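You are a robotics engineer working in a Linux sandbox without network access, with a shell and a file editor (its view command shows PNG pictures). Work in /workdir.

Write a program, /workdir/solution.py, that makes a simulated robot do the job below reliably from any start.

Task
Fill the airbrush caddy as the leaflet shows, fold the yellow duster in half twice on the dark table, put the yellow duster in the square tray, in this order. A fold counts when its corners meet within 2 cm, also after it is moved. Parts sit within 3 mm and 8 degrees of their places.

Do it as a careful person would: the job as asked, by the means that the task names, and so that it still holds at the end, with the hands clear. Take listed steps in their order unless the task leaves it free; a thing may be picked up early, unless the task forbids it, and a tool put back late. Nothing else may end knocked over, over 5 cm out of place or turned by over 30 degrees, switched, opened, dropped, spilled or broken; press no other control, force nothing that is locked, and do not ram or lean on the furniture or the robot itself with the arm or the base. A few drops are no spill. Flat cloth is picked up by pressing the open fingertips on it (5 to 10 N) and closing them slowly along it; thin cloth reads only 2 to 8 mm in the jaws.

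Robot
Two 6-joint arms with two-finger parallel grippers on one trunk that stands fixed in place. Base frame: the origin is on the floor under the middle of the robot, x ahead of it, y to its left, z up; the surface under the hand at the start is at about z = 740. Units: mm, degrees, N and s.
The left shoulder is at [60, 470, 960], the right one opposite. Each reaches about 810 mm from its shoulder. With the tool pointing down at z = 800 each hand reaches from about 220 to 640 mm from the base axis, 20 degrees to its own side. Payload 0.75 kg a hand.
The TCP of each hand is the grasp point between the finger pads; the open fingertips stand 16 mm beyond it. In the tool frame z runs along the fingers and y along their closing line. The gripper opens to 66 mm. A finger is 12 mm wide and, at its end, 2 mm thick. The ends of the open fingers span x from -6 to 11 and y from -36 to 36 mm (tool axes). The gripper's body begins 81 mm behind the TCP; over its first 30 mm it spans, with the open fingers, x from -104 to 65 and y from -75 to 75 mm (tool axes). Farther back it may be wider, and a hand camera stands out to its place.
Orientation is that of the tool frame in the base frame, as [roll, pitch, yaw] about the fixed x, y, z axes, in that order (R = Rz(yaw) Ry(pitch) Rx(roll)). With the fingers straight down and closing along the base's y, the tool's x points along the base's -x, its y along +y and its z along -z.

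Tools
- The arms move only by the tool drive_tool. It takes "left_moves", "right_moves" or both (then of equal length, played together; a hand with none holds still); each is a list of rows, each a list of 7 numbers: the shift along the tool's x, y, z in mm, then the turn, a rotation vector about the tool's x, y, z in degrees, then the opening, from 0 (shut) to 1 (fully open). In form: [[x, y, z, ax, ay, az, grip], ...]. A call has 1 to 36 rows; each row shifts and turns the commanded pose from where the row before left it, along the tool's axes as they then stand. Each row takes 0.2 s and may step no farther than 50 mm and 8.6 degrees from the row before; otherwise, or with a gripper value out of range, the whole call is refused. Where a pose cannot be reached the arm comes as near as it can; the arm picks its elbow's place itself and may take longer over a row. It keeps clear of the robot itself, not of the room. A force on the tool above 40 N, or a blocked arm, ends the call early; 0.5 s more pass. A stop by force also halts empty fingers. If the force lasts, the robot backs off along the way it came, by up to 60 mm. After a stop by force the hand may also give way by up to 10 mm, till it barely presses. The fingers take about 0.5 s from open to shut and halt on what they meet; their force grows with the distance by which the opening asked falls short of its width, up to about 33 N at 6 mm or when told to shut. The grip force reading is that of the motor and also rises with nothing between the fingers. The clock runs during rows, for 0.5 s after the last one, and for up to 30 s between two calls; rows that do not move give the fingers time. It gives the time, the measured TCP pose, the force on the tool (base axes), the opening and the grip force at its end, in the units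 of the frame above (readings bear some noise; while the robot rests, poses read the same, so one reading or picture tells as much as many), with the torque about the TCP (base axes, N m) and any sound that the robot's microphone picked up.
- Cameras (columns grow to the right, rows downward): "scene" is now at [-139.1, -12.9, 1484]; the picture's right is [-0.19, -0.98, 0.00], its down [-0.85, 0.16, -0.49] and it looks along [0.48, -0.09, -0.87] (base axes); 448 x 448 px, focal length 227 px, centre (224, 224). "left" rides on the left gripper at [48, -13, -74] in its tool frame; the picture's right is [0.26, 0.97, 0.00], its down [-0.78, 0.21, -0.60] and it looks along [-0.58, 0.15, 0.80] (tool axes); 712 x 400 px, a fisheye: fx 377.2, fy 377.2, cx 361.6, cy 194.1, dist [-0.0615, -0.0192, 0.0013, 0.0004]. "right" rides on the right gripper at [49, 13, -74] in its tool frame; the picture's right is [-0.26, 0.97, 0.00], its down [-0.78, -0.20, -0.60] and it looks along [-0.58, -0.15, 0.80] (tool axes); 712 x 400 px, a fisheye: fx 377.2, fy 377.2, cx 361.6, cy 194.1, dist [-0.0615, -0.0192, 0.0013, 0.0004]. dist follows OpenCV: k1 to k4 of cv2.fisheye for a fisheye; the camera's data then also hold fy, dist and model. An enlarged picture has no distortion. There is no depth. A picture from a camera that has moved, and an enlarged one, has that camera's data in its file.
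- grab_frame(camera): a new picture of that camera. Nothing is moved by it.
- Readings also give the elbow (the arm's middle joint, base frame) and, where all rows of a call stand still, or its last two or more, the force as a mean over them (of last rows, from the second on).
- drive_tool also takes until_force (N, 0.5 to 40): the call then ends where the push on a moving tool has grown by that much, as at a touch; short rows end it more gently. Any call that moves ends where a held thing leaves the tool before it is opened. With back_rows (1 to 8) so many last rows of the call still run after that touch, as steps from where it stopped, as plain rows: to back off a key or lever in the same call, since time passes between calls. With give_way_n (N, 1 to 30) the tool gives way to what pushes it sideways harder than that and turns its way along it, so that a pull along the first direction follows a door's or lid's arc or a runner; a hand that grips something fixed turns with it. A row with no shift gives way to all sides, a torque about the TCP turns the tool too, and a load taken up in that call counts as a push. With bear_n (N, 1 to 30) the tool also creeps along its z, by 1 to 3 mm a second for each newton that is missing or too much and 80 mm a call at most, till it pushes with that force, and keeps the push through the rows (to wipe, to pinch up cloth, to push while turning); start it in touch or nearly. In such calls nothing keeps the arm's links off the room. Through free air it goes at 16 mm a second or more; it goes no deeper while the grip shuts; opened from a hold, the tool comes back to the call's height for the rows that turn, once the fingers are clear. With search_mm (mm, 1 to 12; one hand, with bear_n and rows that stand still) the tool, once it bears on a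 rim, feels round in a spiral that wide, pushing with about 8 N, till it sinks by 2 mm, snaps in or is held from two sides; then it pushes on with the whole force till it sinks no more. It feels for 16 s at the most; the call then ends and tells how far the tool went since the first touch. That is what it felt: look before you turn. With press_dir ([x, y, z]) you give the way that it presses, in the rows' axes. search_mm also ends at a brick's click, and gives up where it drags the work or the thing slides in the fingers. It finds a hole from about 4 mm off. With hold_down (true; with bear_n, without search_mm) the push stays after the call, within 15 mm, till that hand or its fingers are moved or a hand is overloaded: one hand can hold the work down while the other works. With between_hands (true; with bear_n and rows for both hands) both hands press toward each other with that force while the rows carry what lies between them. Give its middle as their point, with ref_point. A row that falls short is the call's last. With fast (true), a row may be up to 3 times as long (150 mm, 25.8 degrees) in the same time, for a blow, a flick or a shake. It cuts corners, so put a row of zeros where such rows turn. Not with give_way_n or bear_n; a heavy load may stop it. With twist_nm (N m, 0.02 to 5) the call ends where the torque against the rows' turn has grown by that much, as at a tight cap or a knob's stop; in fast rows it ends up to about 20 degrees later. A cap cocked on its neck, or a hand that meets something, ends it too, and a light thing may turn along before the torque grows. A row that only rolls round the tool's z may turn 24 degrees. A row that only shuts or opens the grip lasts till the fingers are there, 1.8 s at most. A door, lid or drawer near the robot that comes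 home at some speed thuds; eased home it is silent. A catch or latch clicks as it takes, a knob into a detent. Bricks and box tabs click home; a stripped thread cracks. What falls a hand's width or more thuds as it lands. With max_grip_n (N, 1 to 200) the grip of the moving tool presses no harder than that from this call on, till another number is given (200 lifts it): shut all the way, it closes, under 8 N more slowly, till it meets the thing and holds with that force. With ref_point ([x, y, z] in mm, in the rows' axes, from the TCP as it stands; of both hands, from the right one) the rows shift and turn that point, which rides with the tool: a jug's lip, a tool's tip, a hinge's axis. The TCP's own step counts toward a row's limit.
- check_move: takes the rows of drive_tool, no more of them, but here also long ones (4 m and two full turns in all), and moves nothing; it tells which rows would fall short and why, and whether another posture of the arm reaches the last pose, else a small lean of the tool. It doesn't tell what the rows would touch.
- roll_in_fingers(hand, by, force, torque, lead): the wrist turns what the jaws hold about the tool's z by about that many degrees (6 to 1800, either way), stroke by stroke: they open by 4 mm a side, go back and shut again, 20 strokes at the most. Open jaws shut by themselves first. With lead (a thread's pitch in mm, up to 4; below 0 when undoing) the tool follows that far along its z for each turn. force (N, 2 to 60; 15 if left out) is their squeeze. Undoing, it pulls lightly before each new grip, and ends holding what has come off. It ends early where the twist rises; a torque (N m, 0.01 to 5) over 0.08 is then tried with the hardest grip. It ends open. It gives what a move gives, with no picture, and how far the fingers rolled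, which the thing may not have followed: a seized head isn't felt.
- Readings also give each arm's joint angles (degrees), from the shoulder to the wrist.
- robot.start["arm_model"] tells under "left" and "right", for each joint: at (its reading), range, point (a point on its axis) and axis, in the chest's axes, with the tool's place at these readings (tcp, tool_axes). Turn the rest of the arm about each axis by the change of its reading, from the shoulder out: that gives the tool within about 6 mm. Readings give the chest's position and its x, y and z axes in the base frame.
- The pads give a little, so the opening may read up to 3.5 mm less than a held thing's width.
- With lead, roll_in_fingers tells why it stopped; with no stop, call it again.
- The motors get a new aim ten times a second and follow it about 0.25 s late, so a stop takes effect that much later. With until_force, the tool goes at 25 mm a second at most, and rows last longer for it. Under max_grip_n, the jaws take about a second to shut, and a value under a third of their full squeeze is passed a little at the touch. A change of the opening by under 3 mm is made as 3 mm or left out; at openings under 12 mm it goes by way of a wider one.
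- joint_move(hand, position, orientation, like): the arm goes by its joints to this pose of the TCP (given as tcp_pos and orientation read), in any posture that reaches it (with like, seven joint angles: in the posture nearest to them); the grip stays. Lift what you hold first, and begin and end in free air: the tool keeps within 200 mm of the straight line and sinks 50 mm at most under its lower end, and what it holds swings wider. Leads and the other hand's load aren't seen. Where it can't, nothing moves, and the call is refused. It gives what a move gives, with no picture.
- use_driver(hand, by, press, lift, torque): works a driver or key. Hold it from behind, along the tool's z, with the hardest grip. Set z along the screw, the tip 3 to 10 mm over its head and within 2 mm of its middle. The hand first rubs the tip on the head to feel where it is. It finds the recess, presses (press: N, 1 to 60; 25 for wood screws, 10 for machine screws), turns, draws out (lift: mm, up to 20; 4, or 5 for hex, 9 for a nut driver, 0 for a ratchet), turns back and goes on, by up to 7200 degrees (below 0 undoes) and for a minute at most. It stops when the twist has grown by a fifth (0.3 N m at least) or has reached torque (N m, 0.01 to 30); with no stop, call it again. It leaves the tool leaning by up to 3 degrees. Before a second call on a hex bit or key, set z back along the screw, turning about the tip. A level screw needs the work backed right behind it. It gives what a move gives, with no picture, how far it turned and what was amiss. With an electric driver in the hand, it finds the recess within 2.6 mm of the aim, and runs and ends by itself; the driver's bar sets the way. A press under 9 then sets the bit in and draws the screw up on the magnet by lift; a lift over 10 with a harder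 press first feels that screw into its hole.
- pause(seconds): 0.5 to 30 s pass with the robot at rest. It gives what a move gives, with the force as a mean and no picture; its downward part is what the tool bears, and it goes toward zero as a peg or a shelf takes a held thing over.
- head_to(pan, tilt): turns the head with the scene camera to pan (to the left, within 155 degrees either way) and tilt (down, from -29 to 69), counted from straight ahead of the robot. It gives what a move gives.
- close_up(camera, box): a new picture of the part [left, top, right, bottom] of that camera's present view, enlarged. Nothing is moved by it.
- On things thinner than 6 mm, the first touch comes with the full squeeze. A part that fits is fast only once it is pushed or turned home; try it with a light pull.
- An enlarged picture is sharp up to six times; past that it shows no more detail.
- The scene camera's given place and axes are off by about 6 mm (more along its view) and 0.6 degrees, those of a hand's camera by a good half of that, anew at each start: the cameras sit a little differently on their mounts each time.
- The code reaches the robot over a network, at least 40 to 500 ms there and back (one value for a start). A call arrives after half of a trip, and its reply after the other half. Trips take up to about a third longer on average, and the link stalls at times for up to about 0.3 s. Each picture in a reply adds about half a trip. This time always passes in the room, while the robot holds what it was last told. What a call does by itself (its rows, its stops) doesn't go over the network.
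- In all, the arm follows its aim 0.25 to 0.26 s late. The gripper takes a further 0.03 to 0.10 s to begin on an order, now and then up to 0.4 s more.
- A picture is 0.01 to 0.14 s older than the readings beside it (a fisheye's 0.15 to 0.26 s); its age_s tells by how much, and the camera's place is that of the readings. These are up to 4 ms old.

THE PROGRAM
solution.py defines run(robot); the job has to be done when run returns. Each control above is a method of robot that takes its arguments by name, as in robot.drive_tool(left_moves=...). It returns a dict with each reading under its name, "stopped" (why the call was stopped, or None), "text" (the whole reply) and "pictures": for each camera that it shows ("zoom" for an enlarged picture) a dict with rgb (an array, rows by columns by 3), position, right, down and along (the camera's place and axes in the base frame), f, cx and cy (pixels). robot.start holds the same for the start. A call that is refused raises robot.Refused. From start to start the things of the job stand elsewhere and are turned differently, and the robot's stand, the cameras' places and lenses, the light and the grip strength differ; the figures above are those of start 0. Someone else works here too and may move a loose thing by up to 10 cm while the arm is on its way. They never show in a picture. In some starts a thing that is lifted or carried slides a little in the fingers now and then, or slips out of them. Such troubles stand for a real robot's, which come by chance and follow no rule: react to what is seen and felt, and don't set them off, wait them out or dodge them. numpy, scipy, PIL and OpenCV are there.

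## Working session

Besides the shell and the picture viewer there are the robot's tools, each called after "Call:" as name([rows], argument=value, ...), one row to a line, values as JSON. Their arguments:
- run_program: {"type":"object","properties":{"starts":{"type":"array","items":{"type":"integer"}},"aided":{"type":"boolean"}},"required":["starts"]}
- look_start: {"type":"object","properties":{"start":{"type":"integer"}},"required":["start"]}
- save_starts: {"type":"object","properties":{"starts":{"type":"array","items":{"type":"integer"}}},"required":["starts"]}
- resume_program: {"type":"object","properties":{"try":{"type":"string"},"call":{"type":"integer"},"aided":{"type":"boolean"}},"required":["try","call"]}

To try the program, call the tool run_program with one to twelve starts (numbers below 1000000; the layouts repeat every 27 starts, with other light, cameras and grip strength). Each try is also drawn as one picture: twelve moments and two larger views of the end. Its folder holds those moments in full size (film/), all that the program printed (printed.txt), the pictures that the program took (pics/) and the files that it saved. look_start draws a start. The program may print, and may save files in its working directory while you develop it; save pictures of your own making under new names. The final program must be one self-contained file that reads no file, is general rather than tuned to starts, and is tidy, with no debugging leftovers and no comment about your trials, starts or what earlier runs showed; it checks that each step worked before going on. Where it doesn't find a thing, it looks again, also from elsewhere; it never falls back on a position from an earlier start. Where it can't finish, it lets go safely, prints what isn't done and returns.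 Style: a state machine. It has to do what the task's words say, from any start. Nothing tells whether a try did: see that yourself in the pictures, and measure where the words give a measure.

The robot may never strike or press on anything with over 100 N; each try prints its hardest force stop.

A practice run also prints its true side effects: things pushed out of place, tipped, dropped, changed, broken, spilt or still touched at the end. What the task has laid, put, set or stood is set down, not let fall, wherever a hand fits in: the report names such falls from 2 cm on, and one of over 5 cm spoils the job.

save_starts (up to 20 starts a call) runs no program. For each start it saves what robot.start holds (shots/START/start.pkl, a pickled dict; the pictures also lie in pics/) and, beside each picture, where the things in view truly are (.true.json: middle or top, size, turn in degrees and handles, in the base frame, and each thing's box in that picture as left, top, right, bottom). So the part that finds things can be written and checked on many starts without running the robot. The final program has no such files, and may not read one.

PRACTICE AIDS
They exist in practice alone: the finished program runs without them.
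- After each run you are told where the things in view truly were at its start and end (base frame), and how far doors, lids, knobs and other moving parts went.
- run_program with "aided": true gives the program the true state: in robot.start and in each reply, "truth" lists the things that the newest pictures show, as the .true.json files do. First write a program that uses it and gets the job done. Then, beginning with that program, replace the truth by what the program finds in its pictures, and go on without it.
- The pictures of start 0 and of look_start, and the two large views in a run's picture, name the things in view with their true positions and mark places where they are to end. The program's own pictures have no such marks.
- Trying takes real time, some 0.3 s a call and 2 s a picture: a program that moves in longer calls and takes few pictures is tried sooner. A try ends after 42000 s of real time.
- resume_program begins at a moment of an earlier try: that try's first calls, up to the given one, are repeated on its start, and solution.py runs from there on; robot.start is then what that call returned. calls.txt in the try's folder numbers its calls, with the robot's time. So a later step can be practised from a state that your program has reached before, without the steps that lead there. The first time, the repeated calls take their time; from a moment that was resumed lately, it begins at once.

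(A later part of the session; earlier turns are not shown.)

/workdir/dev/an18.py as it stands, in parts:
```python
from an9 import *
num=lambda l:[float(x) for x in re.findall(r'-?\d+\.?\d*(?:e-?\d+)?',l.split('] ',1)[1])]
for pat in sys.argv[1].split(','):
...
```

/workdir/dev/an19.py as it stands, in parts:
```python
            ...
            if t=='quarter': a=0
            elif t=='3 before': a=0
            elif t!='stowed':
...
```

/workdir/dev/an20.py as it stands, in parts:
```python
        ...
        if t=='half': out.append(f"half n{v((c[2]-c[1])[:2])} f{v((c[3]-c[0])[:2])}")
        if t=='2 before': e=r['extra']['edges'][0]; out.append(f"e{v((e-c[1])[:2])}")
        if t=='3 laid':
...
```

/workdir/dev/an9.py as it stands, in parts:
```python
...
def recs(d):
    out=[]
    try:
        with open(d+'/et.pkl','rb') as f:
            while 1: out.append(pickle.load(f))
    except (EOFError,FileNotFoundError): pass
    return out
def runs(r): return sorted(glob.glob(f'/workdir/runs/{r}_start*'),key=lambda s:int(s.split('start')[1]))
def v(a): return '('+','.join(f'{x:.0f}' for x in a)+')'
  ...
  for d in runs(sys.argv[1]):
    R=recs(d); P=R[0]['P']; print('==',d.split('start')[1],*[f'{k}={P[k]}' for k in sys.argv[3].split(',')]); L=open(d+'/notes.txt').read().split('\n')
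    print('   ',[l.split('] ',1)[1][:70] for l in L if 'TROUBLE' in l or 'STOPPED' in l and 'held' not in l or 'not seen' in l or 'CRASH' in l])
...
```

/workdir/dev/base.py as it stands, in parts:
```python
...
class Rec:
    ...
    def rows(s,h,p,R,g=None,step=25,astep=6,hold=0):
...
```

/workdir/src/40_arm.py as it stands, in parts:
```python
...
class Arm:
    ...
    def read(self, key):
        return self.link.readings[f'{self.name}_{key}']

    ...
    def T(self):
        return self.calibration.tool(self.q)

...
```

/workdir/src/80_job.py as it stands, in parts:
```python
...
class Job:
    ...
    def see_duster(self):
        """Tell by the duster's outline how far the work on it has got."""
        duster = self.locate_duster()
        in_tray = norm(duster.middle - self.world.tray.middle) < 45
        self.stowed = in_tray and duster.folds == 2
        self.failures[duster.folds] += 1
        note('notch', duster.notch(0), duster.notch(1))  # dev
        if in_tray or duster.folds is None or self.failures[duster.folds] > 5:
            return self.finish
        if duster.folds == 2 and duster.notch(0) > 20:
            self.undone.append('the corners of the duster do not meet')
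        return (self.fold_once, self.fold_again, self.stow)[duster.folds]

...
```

View /workdir/dev/a.png

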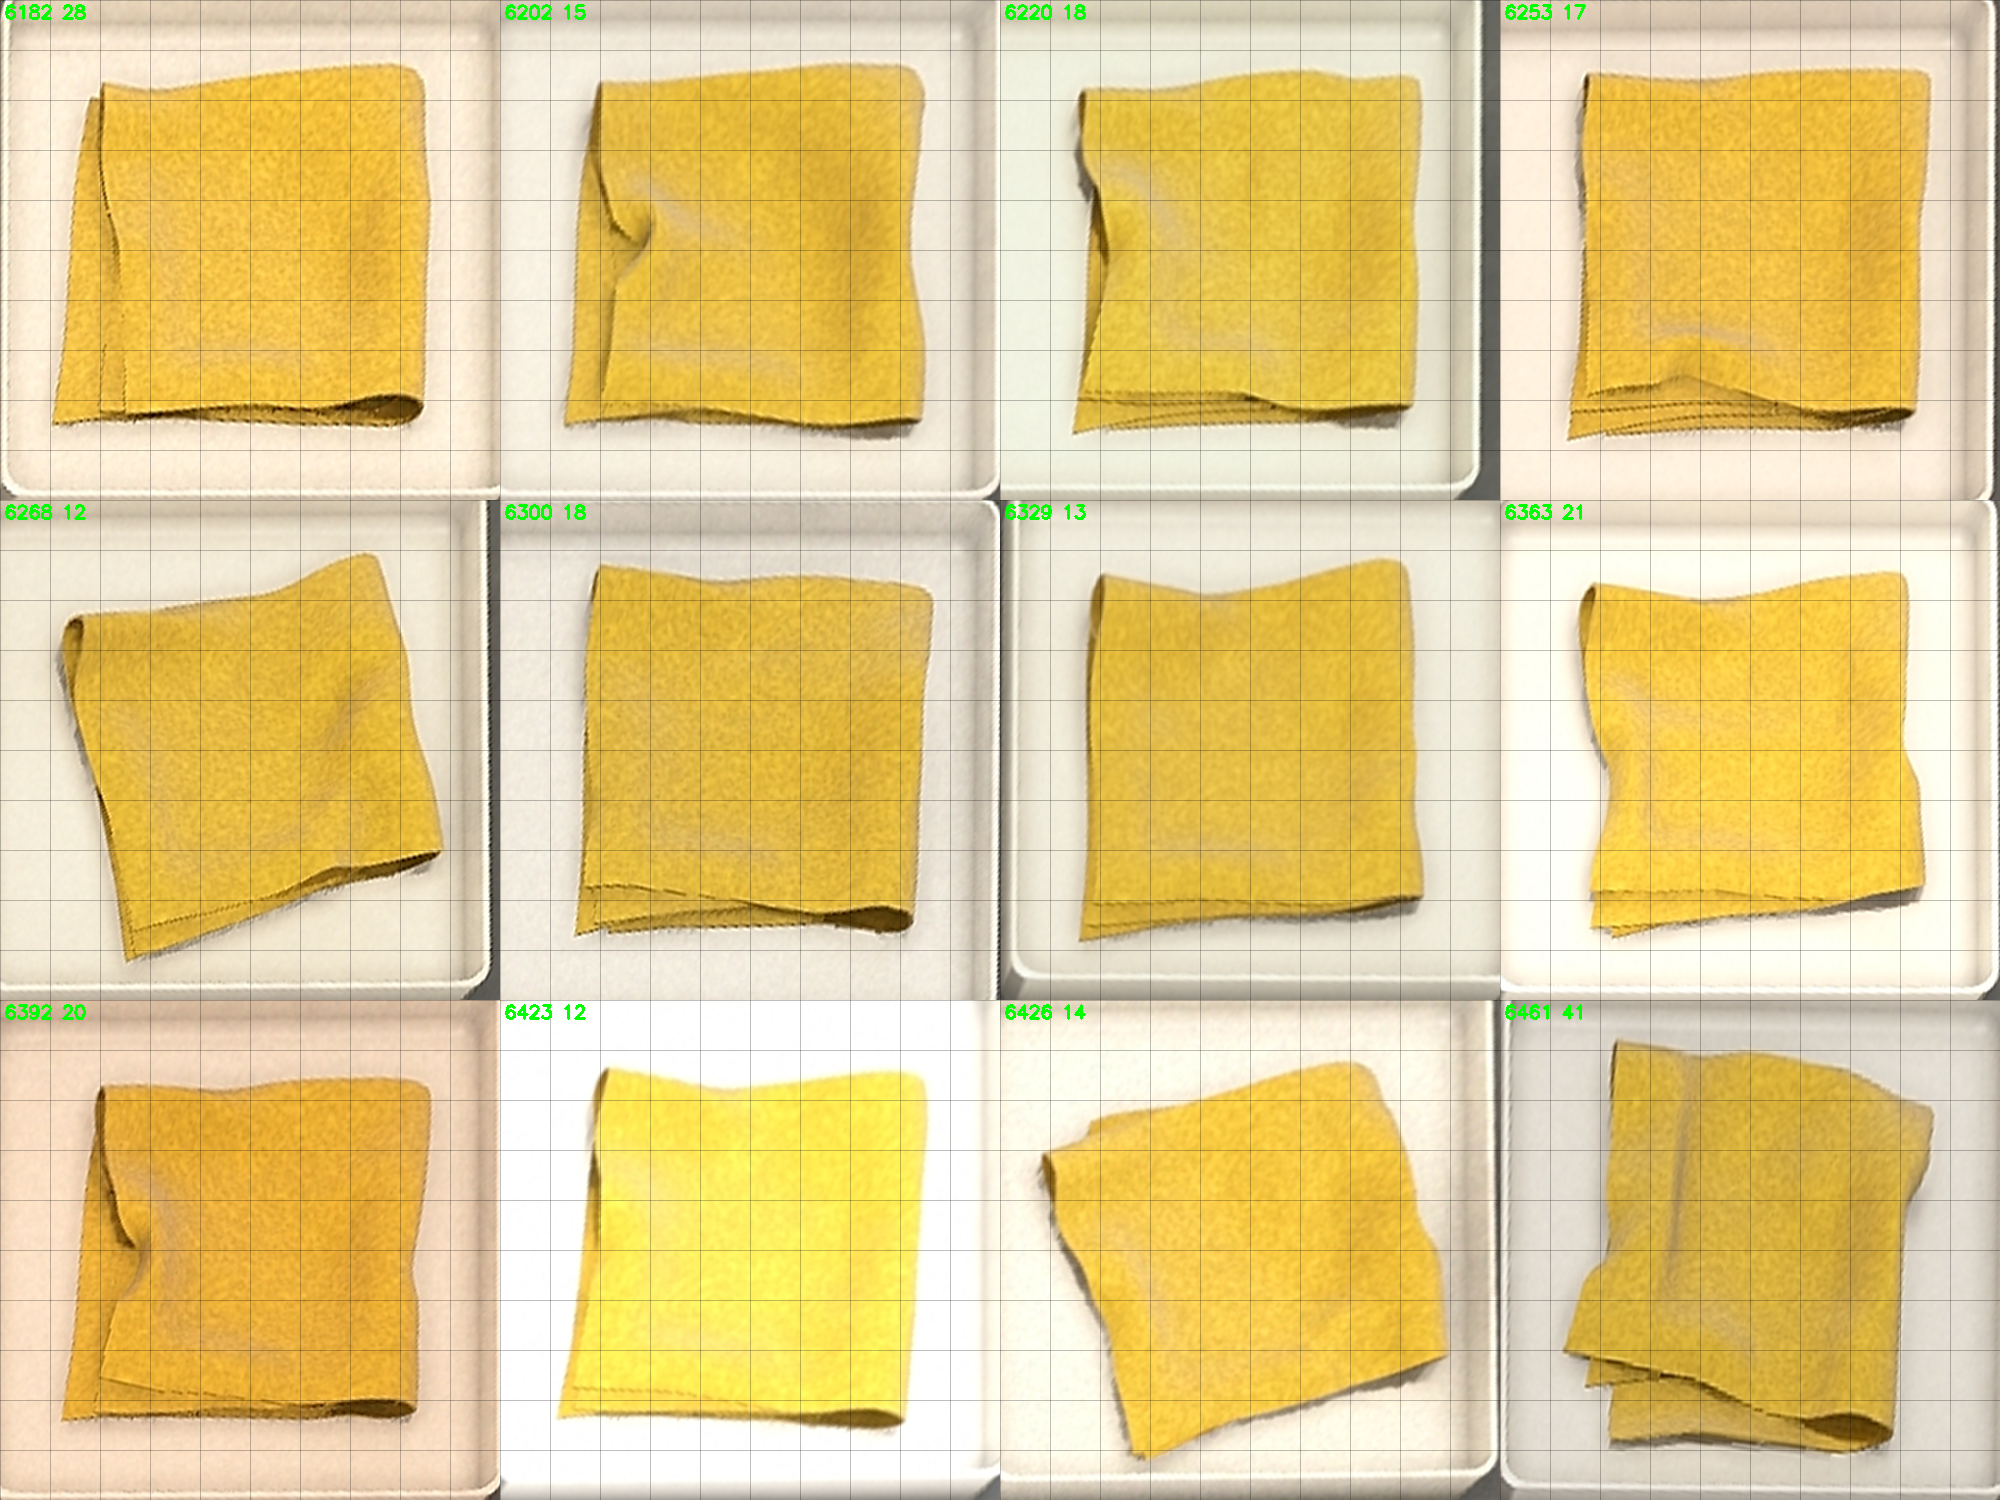

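```bash
cd /workdir/dev; cat > an24.py <<'EOF'
from an9 import *
# every scoop of fold 2 and of the stow
for pat in sys.argv[1].split(','):
  for d in runs(pat):
    R=recs(d); L=open(d+'/notes.txt').read().split('\n'); st=None; rows=[]
    for l in L:
        m=re.match(r'\[(\d+) (\d+)s\] (\w+) ?(.*)',l)
        if not m: continue
        if m[3]=='STATE': st=m[4]
        if st==sys.argv[2]:
            nums=[float(x) for x in re.findall(r'-?\d+\.?\d*',m[4])]
            if m[3]=='press': p=nums
            if m[3]=='closed': rows.append(f"p{np.round(p[:3],1).tolist()} F{v(p[3:6])} c{np.round(nums[:3],1).tolist()} F{v(nums[3:6])} j{nums[6]}")
            if m[3]=='under': rows[-1]+=f' under {nums[0]:.0f}'
            if m[3]=='STOPPED': rows.append('STOP')
    B=[r for r in R if r['tag']==('2 before' if sys.argv[2]=='fold_again' else '3 before')]; T=[r for r in R if r['tag']=='2 taken']
    for k,row in enumerate(rows):
        o=''
        if k<len(B) and B[k]['c'] is not None:
            c=B[k]['c']; o=f"n{v(c[2]-c[1])} lean{B[k]['extra']['set']['lean']:.0f} e{v((B[k]['extra']['edges'][0]-c[1])[:2])}"
            if k<len(T) and sys.argv[2]=='fold_again': o+=f" ->c1{v(T[k]['c'][1]-T[k]['tips'][1])} c2{v(T[k]['c'][2]-T[k]['tips'][1])}"
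        print(d[-4:],int(d[-4:])%27,row.replace(' ',' ').replace(', ',','),o)
EOF
python an24.py 039,040,041 fold_again
```

```text
5529 21 p[-1.3,-2.6,-1.1] F(-0,-1,19) c[0.0,-0.7,-0.8] F(1,2,8) j3.5 under 86 n(10,6,2) lean-4 e(2,58) ->c1(-34,-32,7) c2(-20,-43,15)
5561 26 p[-0.5,-0.3,-1.0] F(1,2,18) c[0.1,-0.1,-0.4] F(1,2,8) j3.1 under 93 n(4,1,2) lean-4 e(-0,59) ->c1(-22,-50,2) c2(-18,-50,5)
5562 0 p[0.6,0.6,-1.8] F(3,3,14) c[-0.9,-0.3,-1.2] F(2,6,5) j3.3 under 92 n(11,5,2) lean-4 e(4,56) ->c1(-27,-34,10) c2(-26,-41,19)
5596 7 p[1.0,-1.6,-1.4] F(0,2,14) c[0.5,0.1,-0.7] F(-0,2,10) j6.8 under 92 n(6,4,2) lean-4 e(0,58) ->c1(-27,-44,-3) c2(-19,-49,7)
5635 19 p[0.2,0.3,-0.7] F(3,2,14) c[2.0,0.6,-0.0] F(0,2,7) j3.2 under 97 n(9,-2,0) lean-4 e(0,55) ->c1(-28,-38,6) c2(-26,-49,13)
5655 12 p[-0.5,0.1,-0.3] F(2,1,14) c[0.8,0.8,-0.2] F(2,4,8) j3.1 under 93 n(12,2,2) lean-4 e(-0,58) ->c1(-29,-42,2) c2(-25,-49,8)
5695 25 p[-0.4,-0.1,-1.1] F(-1,1,14) c[1.8,-0.3,-0.5] F(0,4,7) j3.1 under 94 n(7,3,2) lean-4 e(0,64) ->c1(-26,-52,3) c2(-17,-55,9)
5702 5 p[-0.4,0.7,-1.2] F(4,2,13) c[1.8,0.8,-0.6] F(2,4,6) j3.0 under 94 n(7,8,2) lean-4 e(1,61) ->c1(-23,-52,5) c2(-19,-48,8)
5742 18 p[-0.8,0.1,-1.1] F(-1,1,14) c[0.6,1.1,-0.4] F(-0,5,9) j3.8 under 87 n(9,7,2) lean-4 e(4,60) ->c1(-30,-45,-2) c2(-22,-46,3)
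5772 21 p[-0.5,-2.5,-2.0] F(1,-1,17) c[0.4,-0.7,-1.5] F(1,4,8) j3.4 under 91 n(13,0,2) lean-4 e(6,59) ->c1(-33,-36,9) c2(-30,-47,15)
5804 26 p[-1.3,0.8,-0.3] F(2,2,17) c[1.3,1.1,0.1] F(4,5,6) j3.5 under 92 n(9,0,1) lean-4 e(-0,63) ->c1(-36,-34,8) c2(-37,-44,10)
5823 18 p[-0.1,0.2,-1.5] F(2,3,14) c[-3.5,0.4,-1.0] F(0,4,11) j3.1 under 90 n(6,8,2) lean-4 e(-0,62) ->c1(-36,-39,-1) c2(-27,-47,11)
5853 21 p[0.4,-0.9,-0.9] F(2,0,16) c[0.8,0.1,-0.4] F(2,3,8) j3.0 under 88 n(5,3,2) lean-4 e(-1,58) ->c1(-18,-50,-2) c2(-16,-48,1)
5885 26 p[-0.1,-0.2,-0.7] F(1,-1,16) c[0.6,-0.0,-0.1] F(2,4,7) j3.0 under 91 n(6,-2,0) lean-4 e(-2,59) ->c1(-30,-42,5) c2(-32,-50,10)
5904 18 p[-0.0,0.4,-0.8] F(-0,-3,15) c[-0.0,1.4,-0.6] F(1,4,6) j3.1 under 87 n(10,8,2) lean-4 e(4,57) ->c1(-19,-49,-6) c2(-16,-46,-1)
5917 4 p[-1.1,-1.5,-1.7] F(2,3,15) c[-0.9,-0.3,-1.5] F(-1,2,10) j3.5 under 93 n(8,5,2) lean-4 e(0,61) ->c1(-22,-49,-0) c2(-16,-50,5)
5949 9 p[-1.5,-1.6,-1.2] F(1,-2,15) c[-0.8,-0.0,-0.4] F(0,3,7) j2.9 under 100 n(5,9,2) lean-4 e(-3,62) ->c1(-29,-40,6) c2(-23,-40,10)
5978 11 p[-0.2,-0.7,-1.2] F(4,2,18) c[1.0,0.4,-1.0] F(2,5,10) j2.9 under 93 n(8,5,2) lean-4 e(3,58) ->c1(-18,-49,2) c2(-19,-43,15)
6010 16 p[-0.9,-1.5,-1.6] F(-1,-3,16) c[-1.5,0.2,-0.8] F(0,2,10) j8.1 under 4 n(9,2,2) lean-4 e(2,59) ->c1(-76,-53,-57) c2(-34,-42,8)
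6010 16 p[-1.0,-1.1,-1.5] F(2,1,15) c[0.4,-0.4,-1.0] F(3,4,5) j3.0 under 85 n(3,11,2) lean-4 e(4,74) ->c1(-48,-49,-1) c2(-34,-55,20)
6040 19 p[0.2,0.3,-0.4] F(3,1,13) c[0.4,0.4,-0.1] F(-1,1,7) j3.1 under 96 n(2,-2,1) lean-4 e(-4,58) ->c1(-14,-52,5) c2(-17,-53,5)
6068 20 p[-1.0,-1.4,-0.8] F(2,1,16) c[1.0,0.6,-0.6] F(1,4,7) j2.9 under 94 n(4,7,2) lean-4 e(-2,58) ->c1(-16,-49,-5) c2(-14,-47,-0)
6099 24 p[-0.5,-1.4,-1.7] F(-2,-1,16) c[-1.2,0.1,-1.1] F(-0,2,8) j4.7 under 120 n(8,6,2) lean-4 e(3,57) ->c1(-24,-45,1) c2(-17,-46,6)
6105 3 p[0.3,-1.3,-2.3] F(-0,-2,13) c[2.2,0.3,-1.8] F(2,3,4) j3.2 under 89 n(7,5,2) lean-4 e(2,56) ->c1(-29,-39,-2) c2(-19,-43,6)
6135 6 p[-0.3,-0.8,-0.5] F(1,-0,19) c[0.5,0.5,0.0] F(1,4,7) j3.1 under 93 n(4,7,2) lean-4 e(-1,62) ->c1(-15,-52,-5) c2(-10,-51,1)
6182 26 p[0.1,0.4,-0.7] F(2,0,15) c[2.3,1.6,-0.2] F(1,3,10) j3.4 under 95 n(10,6,2) lean-4 e(3,60) ->c1(-26,-45,-3) c2(-19,-50,9)
6202 19 p[0.6,-0.6,-1.0] F(-2,-3,16) c[1.4,0.4,-0.4] F(0,3,9) j7.7 under 3 n(8,2,2) lean-4 e(1,54) ->c1(-74,-48,-57) c2(-34,-41,13)
6202 19 p[-0.6,-0.4,-1.1] F(-0,-1,16) c[0.9,-0.2,-0.6] F(3,4,5) j3.8 under 86 n(-1,11,3) lean-4 e(7,53) ->c1(-36,-24,3) c2(-34,-33,9)
6220 10 p[-0.9,-0.9,-1.1] F(0,-0,14) c[0.5,0.1,-0.6] F(2,4,8) j3.0 under 95 n(5,7,2) lean-4 e(-2,64) ->c1(-15,-55,-1) c2(-11,-53,3)
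6253 16 p[-1.9,-3.0,-1.4] F(-1,-4,18) c[-0.4,-2.4,-0.4] F(2,3,8) j3.3 under 97 n(10,5,2) lean-4 e(2,60) ->c1(-27,-43,4) c2(-17,-45,8)
6268 4 p[-1.0,1.4,-0.5] F(1,5,16) c[-2.0,0.0,-0.2] F(-1,2,8) j3.6 under 93 n(1,12,2) lean-4 e(-4,60) ->c1(-26,-49,11) c2(-20,-42,12)
6300 9 p[-0.4,0.6,-1.2] F(2,0,14) c[0.5,2.0,-0.3] F(0,3,8) j7.7 under 88 n(1,17,2) lean-4 e(-1,59) ->c1(-32,-42,-0) c2(-20,-34,7)
6329 11 p[0.5,-0.2,-0.9] F(3,2,16) c[1.1,-0.2,-0.3] F(1,3,8) j6.7 under 93 n(9,9,2) lean-4 e(3,56) ->c1(-35,-34,7) c2(-28,-32,11)
6363 18 p[-0.6,0.3,-0.8] F(1,3,14) c[-0.1,1.0,0.0] F(1,4,6) j8.1 under 6 n(5,12,2) lean-4 e(2,58) ->c1(-73,-55,-57) c2(-24,-37,14)
6363 18 p[-0.2,-0.2,-0.7] F(0,-1,13) c[2.4,-0.8,-0.2] F(2,4,6) j2.5 under 80 n(1,20,0) lean-4 e(10,58) ->c1(-35,-32,-3) c2(-28,-21,12)
6392 20 p[-0.4,-0.6,-0.6] F(2,2,15) c[-1.5,0.7,0.5] F(1,4,8) j8.3 under 4 n(9,6,2) lean-4 e(2,58) ->c1(-75,-58,-57) c2(-37,-28,2)
6392 20 p[-0.8,-0.6,-0.8] F(1,2,17) c[-0.3,-1.0,-0.2] F(1,4,6) j4.1 under 90 n(2,28,0) lean-4 e(7,58) ->c1(-34,-38,2) c2(-23,-36,9)
6423 24 p[0.2,-0.4,-2.3] F(1,1,10) c[1.6,0.6,-2.1] F(2,4,7) j3.3 under 90 n(8,9,2) lean-4 e(3,58) ->c1(-29,-44,-2) c2(-23,-42,3)
6426 0 p[-0.3,-1.9,-2.5] F(1,-1,14) c[0.9,-0.9,-1.9] F(2,5,4) j3.0 under 89 n(9,4,2) lean-4 e(2,56) ->c1(-25,-44,-1) c2(-20,-46,7)
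6461 8 p[-0.1,-1.5,-0.8] F(-1,-1,15) c[0.7,-0.1,-0.4] F(1,4,10) j3.5 under 100 n(1,7,2) lean-4 e(-2,58) ->c1(-28,-42,7) c2(-24,-44,13)
```

```bash
cd /workdir/dev; cat > an25.py <<'EOF'
from an9 import *
import collections
T=collections.defaultdict(list)
for run in range(24,42):
  for d in runs(f'{run:03d}'):
    R=recs(d)
    if not R: continue
    P=R[0]['P']; L=open(d+'/notes.txt').read().split('\n'); st=None
    g=lambda k,i:(P[k][i] if isinstance(P.get(k),tuple) and len(P[k])>i else P.get(k))
    for l in L:
        m=re.match(r'\[(\d+) (\d+)s\] (\w+) ?(.*)',l)
        if not m: continue
        if m[3]=='STATE': st=m[4]
        if st in('fold_again','stow'):
            nums=[float(x) for x in re.findall(r'-?\d+\.?\d*',m[4])]; i=2 if st=='fold_again' else 4
            key=(st,run,str([g(k,i) for k in('opening','rise','force','push')]))
            if m[3]=='closed' and len(nums)>6: T[key].append(f"{nums[-2]:.1f}")
            if m[3]=='under' and T[key]: T[key][-1]+='!'*(nums[0]<55)
for k in sorted(T): print(k,' '.join(T[k]))
EOF
python an25.py; python an24.py 041 stow
```

```text
('fold_again', 26, '[37, (2, 5), 3, 0]') 0.0 2.8!
('fold_again', 26, '[37, (3, 4.5), 3, 0]') 2.1!
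('fold_again', 26, '[37, (3, 4.5), 3, 10]') 3.7!
('fold_again', 26, '[37, (3, 6.5), 3, 0]') 2.8!
('fold_again', 26, '[37, (3, 6.5), 3, 10]') 2.6! 2.0! 7.8! 0.0 0.0
('fold_again', 26, '[37, (4, 6), 3, 0]') 2.0!
('fold_again', 26, '[37, (4, 6), 3, 10]') 1.8! 1.7! 2.6! 7.7!
('fold_again', 28, '[37, (3.5, 6), 3, None]') 0.0 0.0 0.0 4.6! 2.0! 4.2! 2.2! 1.7! 1.7! 4.0! 2.3!
('fold_again', 28, '[44, (3.5, 6), 3, None]') 2.8! 2.4! 2.5! 1.8! 1.8! 2.0!
('fold_again', 29, '[44, (3.5, 6), 3, None]') 8.4! 6.6! 6.3! 8.4! 8.7! 8.4! 2.5! 7.6! 9.7! 2.5! 4.2! 2.1! 2.7! 1.9! 8.4 6.5! 8.7! 2.5! 3.5! 8.4! 2.3! 1.9! 3.4! 2.0! 1.9! 8.7! 9.3! 2.5! 2.5! 2.5! 2.8! 1.7! 4.5! 1.6!
('fold_again', 30, '[44, (3.5, 6), 3, 0]') 2.0! 4.5! 2.5! 2.0! 3.5! 1.8! 1.6! 1.7! 2.2! 4.9! 2.3! 1.8! 1.8! 2.1! 3.7! 2.3! 2.7! 2.9! 2.5! 3.1! 7.0! 6.4! 2.6! 3.8! 2.6! 2.7! 2.7! 2.3! 2.3! 2.7! 2.5! 8.4! 8.3! 2.4! 2.9! 2.0! 2.4! 2.0! 2.8! 1.6!
('fold_again', 30, '[44, (3.5, 6), 3, 22]') 1.7! 1.7! 2.8! 3.4! 2.2! 2.0! 2.0! 4.6! 4.3! 1.7! 6.7! 2.2! 3.0! 1.9! 1.9! 1.8! 4.8! 2.0! 2.4! 4.2!
('fold_again', 31, '[44, (3.5, 6), 3, 0]') 1.3! 2.2! 1.9! 2.9! 6.3! 3.6! 8.4! 3.1! 3.6! 3.1! 5.7! 3.1! 4.2! 3.4! 2.9! 0.0 6.3! 6.1! 3.3! 8.2! 1.4 1.8! 3.1! 8.0! 3.9! 2.3! 3.0! 3.5! 6.9!
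('fold_again', 31, '[44, (3.5, 6), 3, 22]') 1.8! 4.8! 1.8! 3.5! 2.0! 3.5! 1.7! 2.0! 2.2! 2.2! 2.8! 2.8! 3.6! 3.9! 5.9! 3.9 0.0 0.0 0.0 4.1! 5.1! 2.0! 3.1! 7.5! 4.6! 4.6! 8.6! 2.2! 3.1! 3.1! 2.3! 6.6!
('fold_again', 34, '[44, (2, 2), 4, None]') 3.8
('fold_again', 35, '[44, (2, 2), 4, None]') 7.2
('fold_again', 36, '[38, (2, 2), 4, None]') 3.2 2.8 3.2 3.7 10.2 2.9
('fold_again', 36, '[44, (2, 2), 4, None]') 3.4 7.6 3.6 4.2 3.6 3.2
('fold_again', 37, '[44, (1.2, 1.0), 4, 0]') 2.5 4.2
('fold_again', 37, '[44, (2, 1), 4, 3]') 7.4 3.4
('fold_again', 37, '[44, (2, 2), 4, 0]') 3.8 5.7
('fold_again', 37, '[52, (1.2, 1.0), 4, 0]') 3.0 2.9
('fold_again', 37, '[52, (2, 1), 4, 3]') 3.1 3.8
('fold_again', 37, '[52, (2, 2), 4, 0]') 2.9 3.1
('fold_again', 38, '[46, (1.6, 1), 4, 2]') 2.9 3.8 3.8 3.5
('fold_again', 38, '[52, (1.6, 1), 4, 2]') 3.0 7.3 4.6 3.7
('fold_again', 38, '[56, (1.6, 1), 4, 2]') 3.4 2.9 5.0 7.0
('fold_again', 39, '[46, (1.6, 1), 4, 2]') 3.5 3.1 3.3 3.1 3.0 3.8
('fold_again', 39, '[50, (1.6, 1), 4, 2]') 6.8 3.2 3.1 3.4 3.5 3.1
('fold_again', 40, '[48, (1.6, 1), 4, 2]') 3.0 3.0 3.1 3.5 2.9 2.9 8.1! 3.0 3.1 2.9 4.7 3.2 3.1
('fold_again', 41, '[None, None, None, None]') 3.4 7.7! 3.8 3.0 3.3 3.6 7.7 6.7 8.1! 2.5 8.3! 4.1 3.3 3.0 3.5
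('stow', 28, '[44, (6, 0), 3, None]') 9.2 7.1 3.0 8.2
('stow', 29, '[44, (6, 0), 3, None]') 3.7 4.4 8.9 5.3 3.1
('stow', 31, '[44, (6, 0), 3, 0]') 3.4 3.5 3.5
('stow', 31, '[44, (6, 0), 3, 22]') 7.8 3.5
('stow', 36, '[44, (6, 0), 3, None]') 2.9 3.6 3.4 3.0 3.9 3.6 4.8 3.4 4.6 6.4 8.1 9.0
('stow', 39, '[44, (6, 0), 3, 0]') 7.7 4.1 10.7 3.2 8.6 8.1 4.3 7.9 3.0 3.4 3.6 3.4
('stow', 40, '[34, (3.2, 2), 5, 2]') 4.2 8.7
('stow', 40, '[44, (1.6, 1), 4, 2]') 3.4 4.1 3.5
('stow', 40, '[44, (3.2, 2), 4, 2]') 8.5 3.7 3.6 7.0
('stow', 41, '[None, None, None, None]') 7.1 8.0 3.6 4.5 3.4 6.5 4.9 6.2 6.8 8.2 5.9 3.5
6182 26 p[-1.5,0.1,-0.9] F(-2,-0,18) c[0.7,-0.1,0.4] F(-2,-4,16) j7.1 n(5,-1,2) lean12 e(133,52)
6202 19 p[-1.3,-0.8,-0.3] F(-10,-6,17) c[2.4,-0.2,0.9] F(2,1,17) j8.0 n(-5,2,0) lean12 e(117,60)
6220 10 p[0.0,-0.3,-1.4] F(5,5,18) c[-0.8,-1.4,0.4] F(-7,-7,20) j3.6 n(5,-6,1) lean8 e(134,44)
6253 16 p[0.5,-0.6,-1.0] F(-3,-2,14) c[-0.6,-2.9,0.5] F(-0,-2,18) j4.5 n(7,1,3) lean0 e(135,54)
6268 4 p[-2.0,-0.6,-1.2] F(-4,-3,18) c[-2.0,0.6,1.0] F(-4,-5,17) j3.4 n(3,4,2) lean0 e(138,42)
6300 9 p[1.0,-2.3,-1.7] F(6,4,15) c[-0.0,-2.8,0.3] F(-4,-6,16) j6.5 n(-5,18,-1) lean0 e(128,59)
6329 11 p[1.3,1.9,-1.0] F(9,7,15) c[-1.1,0.5,0.8] F(-7,-8,18) j4.9 n(4,3,2) lean16 e(134,54)
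6363 18 p[0.4,0.5,0.2] F(-7,-5,19) c[-0.1,-0.2,1.5] F(-3,-4,16) j6.2 n(-1,13,5) lean8 e(132,61)
6392 20 p[-1.0,-1.9,-0.4] F(2,2,17) c[-0.5,-1.8,1.4] F(-5,-8,19) j6.8 n(-2,15,0) lean0 e(124,63)
6423 24 p[-0.6,0.4,-2.4] F(1,2,14) c[-2.4,-1.8,-0.8] F(-4,-4,19) j8.2 n(0,4,2) lean0 e(123,69)
6426 0 p[-1.0,-0.6,-1.4] F(-5,-6,18) c[-1.5,0.1,0.0] F(-2,-3,17) j5.9 n(-1,0,1) lean0 e(127,60)
6461 8 p[-0.8,-2.0,-0.5] F(-6,-6,18) c[1.2,-0.1,1.7] F(-2,-2,16) j3.5 n(-7,1,0) lean28 e(128,46)
```

```bash
cd /workdir/dev; cat rect.py ov.py; ls ../runs/041_start6363/ov | tail -32; python ov.py 480 041_start6202:2_edge,041_start6363:2_edge,041_start6392:2_edge,041_start6300:2_edge,041_start6329:2_edge,041_start6220:2_edge,041_start6423:2_edge,041_start6426:2_edge,041_start6182:2_edge
```

```text
# usage: rect.py tag RUN[,RUN] : the head's glance that was dumped under a tag, seen from above, with a 20 mm grid and the true corners
from an9 import *
import cv2,json,os
tag=sys.argv[1]; ims=[]; S=float(sys.argv[3]) if len(sys.argv)>3 else 2.0; H=100
for pat in sys.argv[2].split(','):
  for d in (runs(pat) if '_' not in pat else ['/workdir/runs/'+pat]):
    fs=sorted(glob.glob(d+f'/ov/*c_{tag}.jpg')); R=[r for r in recs(d) if r['tag']==tag and r['c'] is not None]
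    if not fs or not R: continue
    ref=cv2.resize(cv2.imread(fs[-1]),(48,48),interpolation=cv2.INTER_AREA).astype(float); best=None
    for p in sorted(glob.glob(d+'/pics/*_zoom.png'))[-130:]:
        im=cv2.imread(p,cv2.IMREAD_REDUCED_COLOR_8); e=np.abs(cv2.resize(im,(48,48),interpolation=cv2.INTER_AREA)-ref)[6:].mean()
        if best is None or e<best[0]: best=(e,p)
    im=cv2.imread(best[1]); J=json.load(open(best[1][:-3]+'json')); c=R[-1]['c']
    Rm=np.array([J['right'],J['down'],J['along']]); g=np.arange(-H*S,H*S)/S
    def warp(m):
        W=np.dstack([m[0]-g[:,None]+0*g,m[1]-g[None]+0*g[:,None],np.full((len(g),)*2,744.)]); L=(W-J['position'])@Rm.T
        return cv2.remap(im,np.float32(L[...,0]/L[...,2]*J['f']+J['cx']),np.float32(L[...,1]/L[...,2]*J['f']+J['cy']),cv2.INTER_CUBIC)
    m=c.mean(0)[:2]+((62,60) if tag=='quarter' else (0,0))
    for _ in range(3):
        o=warp(m).astype(float); k=np.argwhere((o[...,2]-o[...,0]>70)&(o[...,1]-o[...,0]>50)); m=m-(k.mean(0)/S-H)
    o=warp(m)
    for t in range(0,int(2*H*S),int(20*S)): o[t]=o[t]*0.75; o[:,t]=o[:,t]*0.75
    cv2.putText(o,f"{d[-4:]} {np.linalg.norm(c[:,None]-c,axis=-1).max():.0f}",(4,18),0,0.6,(0,255,0),2); ims.append(o)
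cols=min(len(ims),int(2000//(2*H*S))); ims+=[ims[0]*0]*(-len(ims)%cols)
cv2.imwrite('/workdir/dev/a.png',np.vstack([np.hstack(ims[i:i+cols]) for i in range(0,len(ims),cols)]))
import sys,glob,cv2,numpy as np
# usage: ov.py size run:pattern ...
size=int(sys.argv[1]); ims=[]
for a in sys.argv[2:]:
    r,pats=a.split(':')
    for p in pats.split(','):
        for f in sorted(glob.glob(f'/workdir/runs/{r}/ov/*{p}*.jpg')): ims.append(cv2.resize(cv2.imread(f),(size,size),interpolation=cv2.INTER_AREA))
cols=min(len(ims),2000//size); ims+=[ims[0]*0]*(-len(ims)%cols)
cv2.imwrite('/workdir/dev/a.png',np.vstack([np.hstack(ims[i:i+cols]) for i in range(0,len(ims),cols)]))
072_022.jpg
073_023.jpg
075_024.jpg
077_025.jpg
079_026.jpg
081_027.jpg
083_028.jpg
085_029.jpg
088_030.jpg
090_031.jpg
093_032_c_1_edge.jpg
094_033_c_1_edge.jpg
105_034_c_1_corner.jpg
105_035_c_1_corner.jpg
107_036_c_1_corner.jpg
108_037_c_1_corner.jpg
114_038_c_1_laid.jpg
115_039_c_1_laid.jpg
127_040.jpg
128_041_c_half.jpg
130_042_c_2_edge.jpg
137_043_c_2_under.jpg
142_044_c_2_edge.jpg
149_045_c_2_under.jpg
154_046_c_2_corner.jpg
154_047_c_2_corner.jpg
156_048_c_2_corner.jpg
162_049_c_2_laid.jpg
179_050.jpg
180_051_c_quarter.jpg
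182_052_c_3_edge.jpg
205_053_c_stowed.jpgTraceback (most recent call last):
  File "/workdir/dev/ov.py", line 5, in <module>
    r,pats=a.split(':')
    ^^^^^^
ValueError: too many values to unpack (expected 2)
```

View /workdir/dev/a.png

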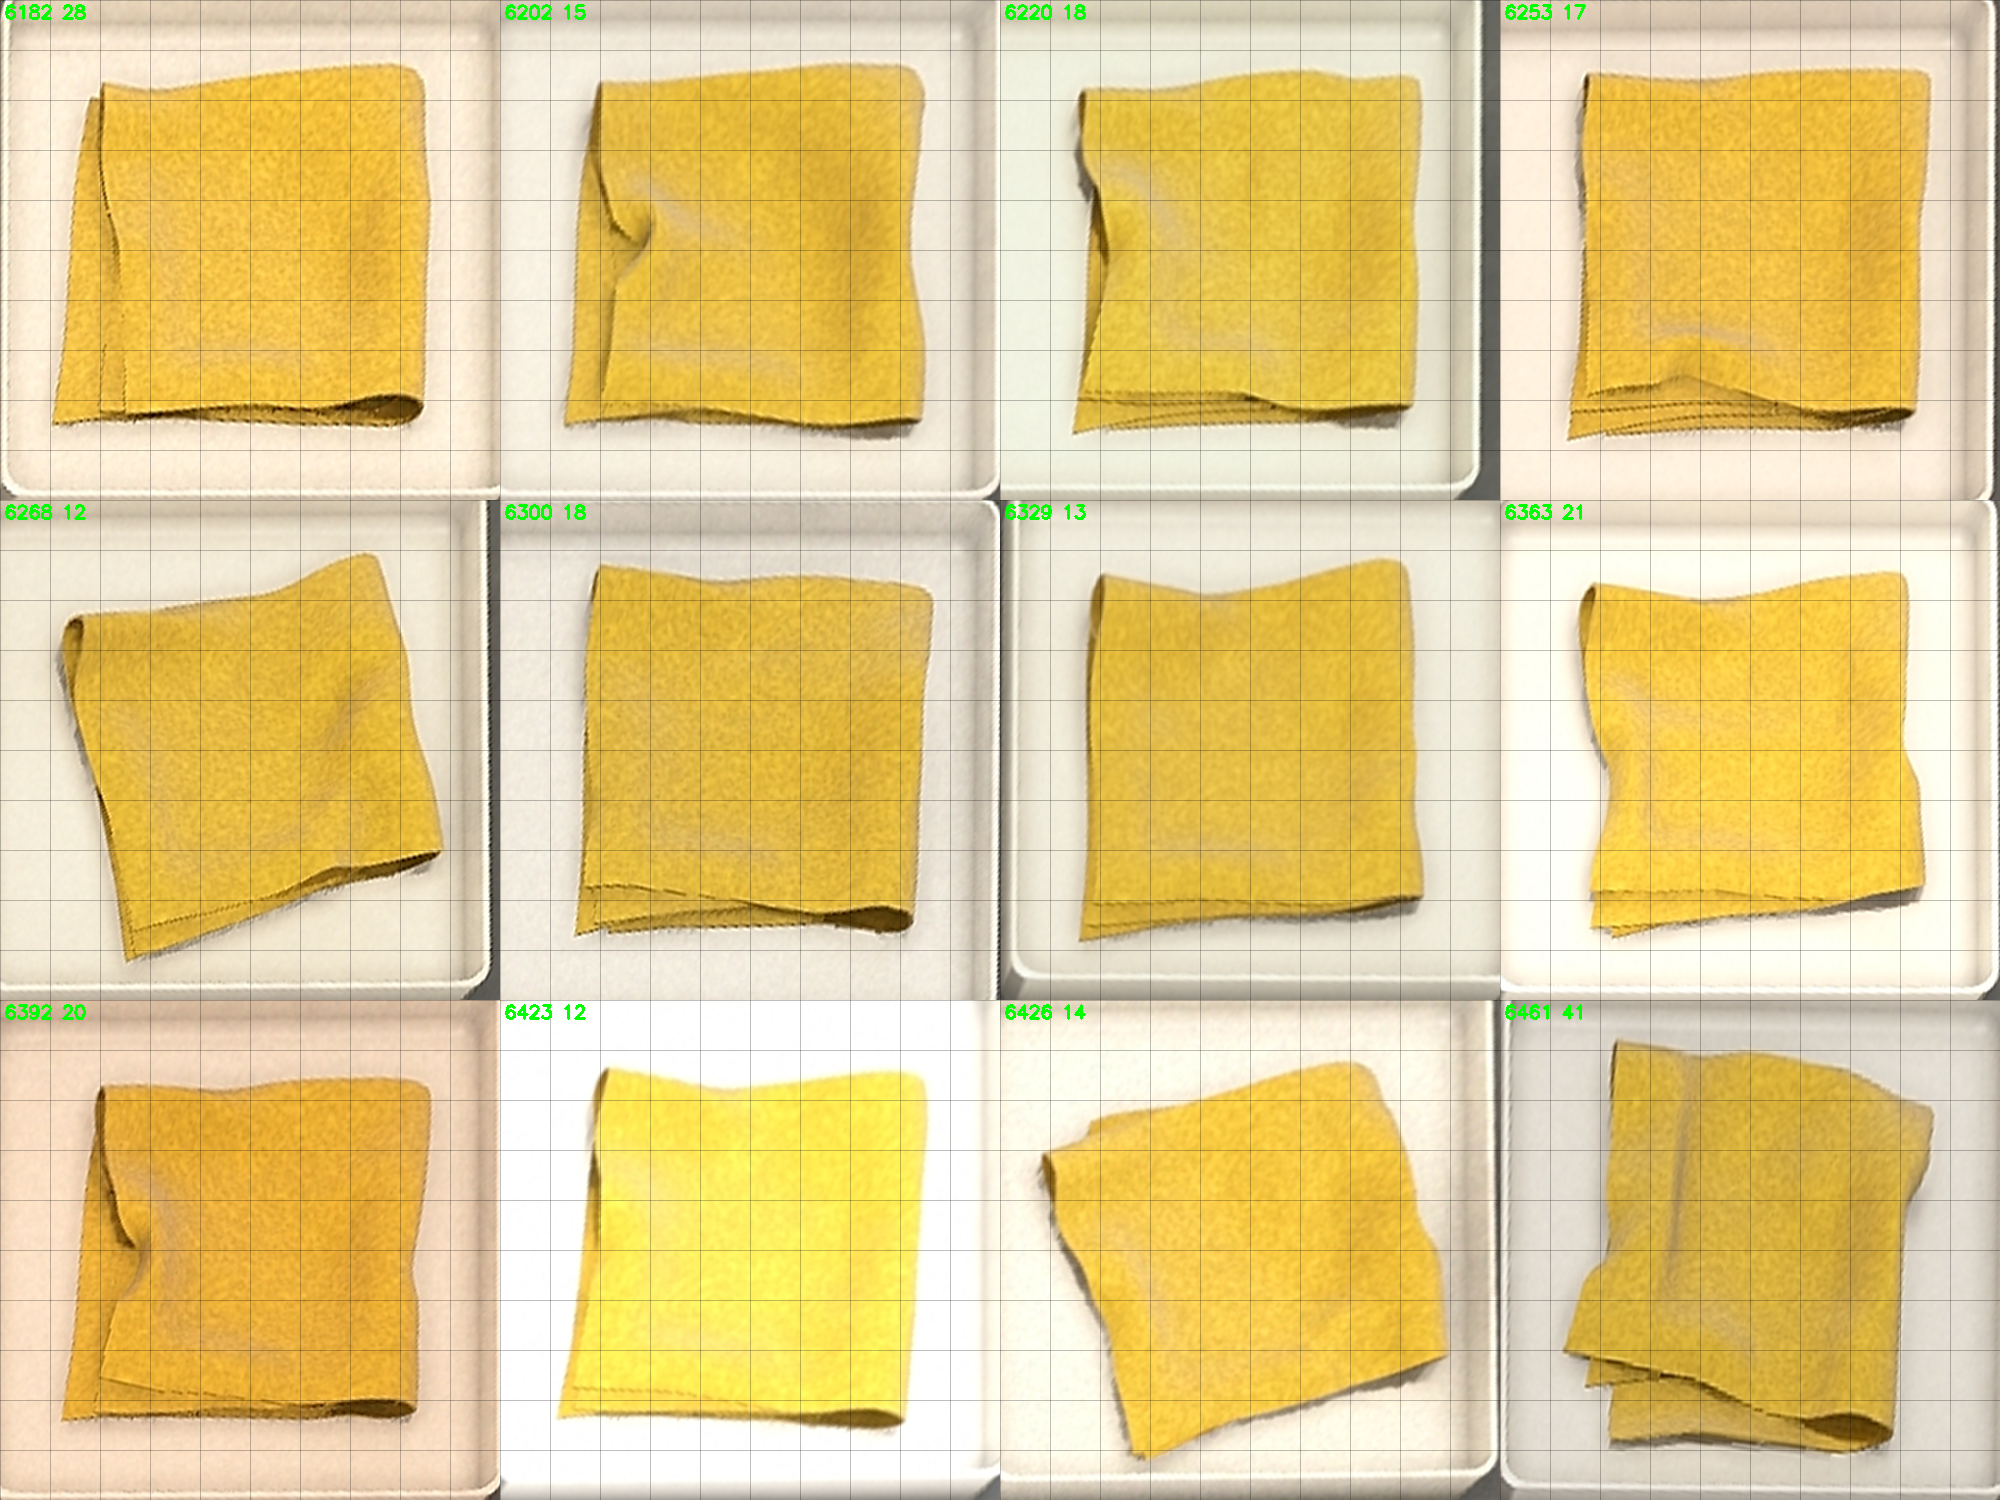

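```bash
cd /workdir/dev; python ov.py 400 041_start6202:2_edge 041_start6363:2_edge 041_start6392:2_edge 041_start6300:2_edge 041_start6329:2_edge 041_start6220:2_edge 041_start6423:2_edge 041_start6426:2_edge 041_start6182:2_edge 041_start6202:2_under 041_start6363:137*2_under
```

```text
(no output)
```

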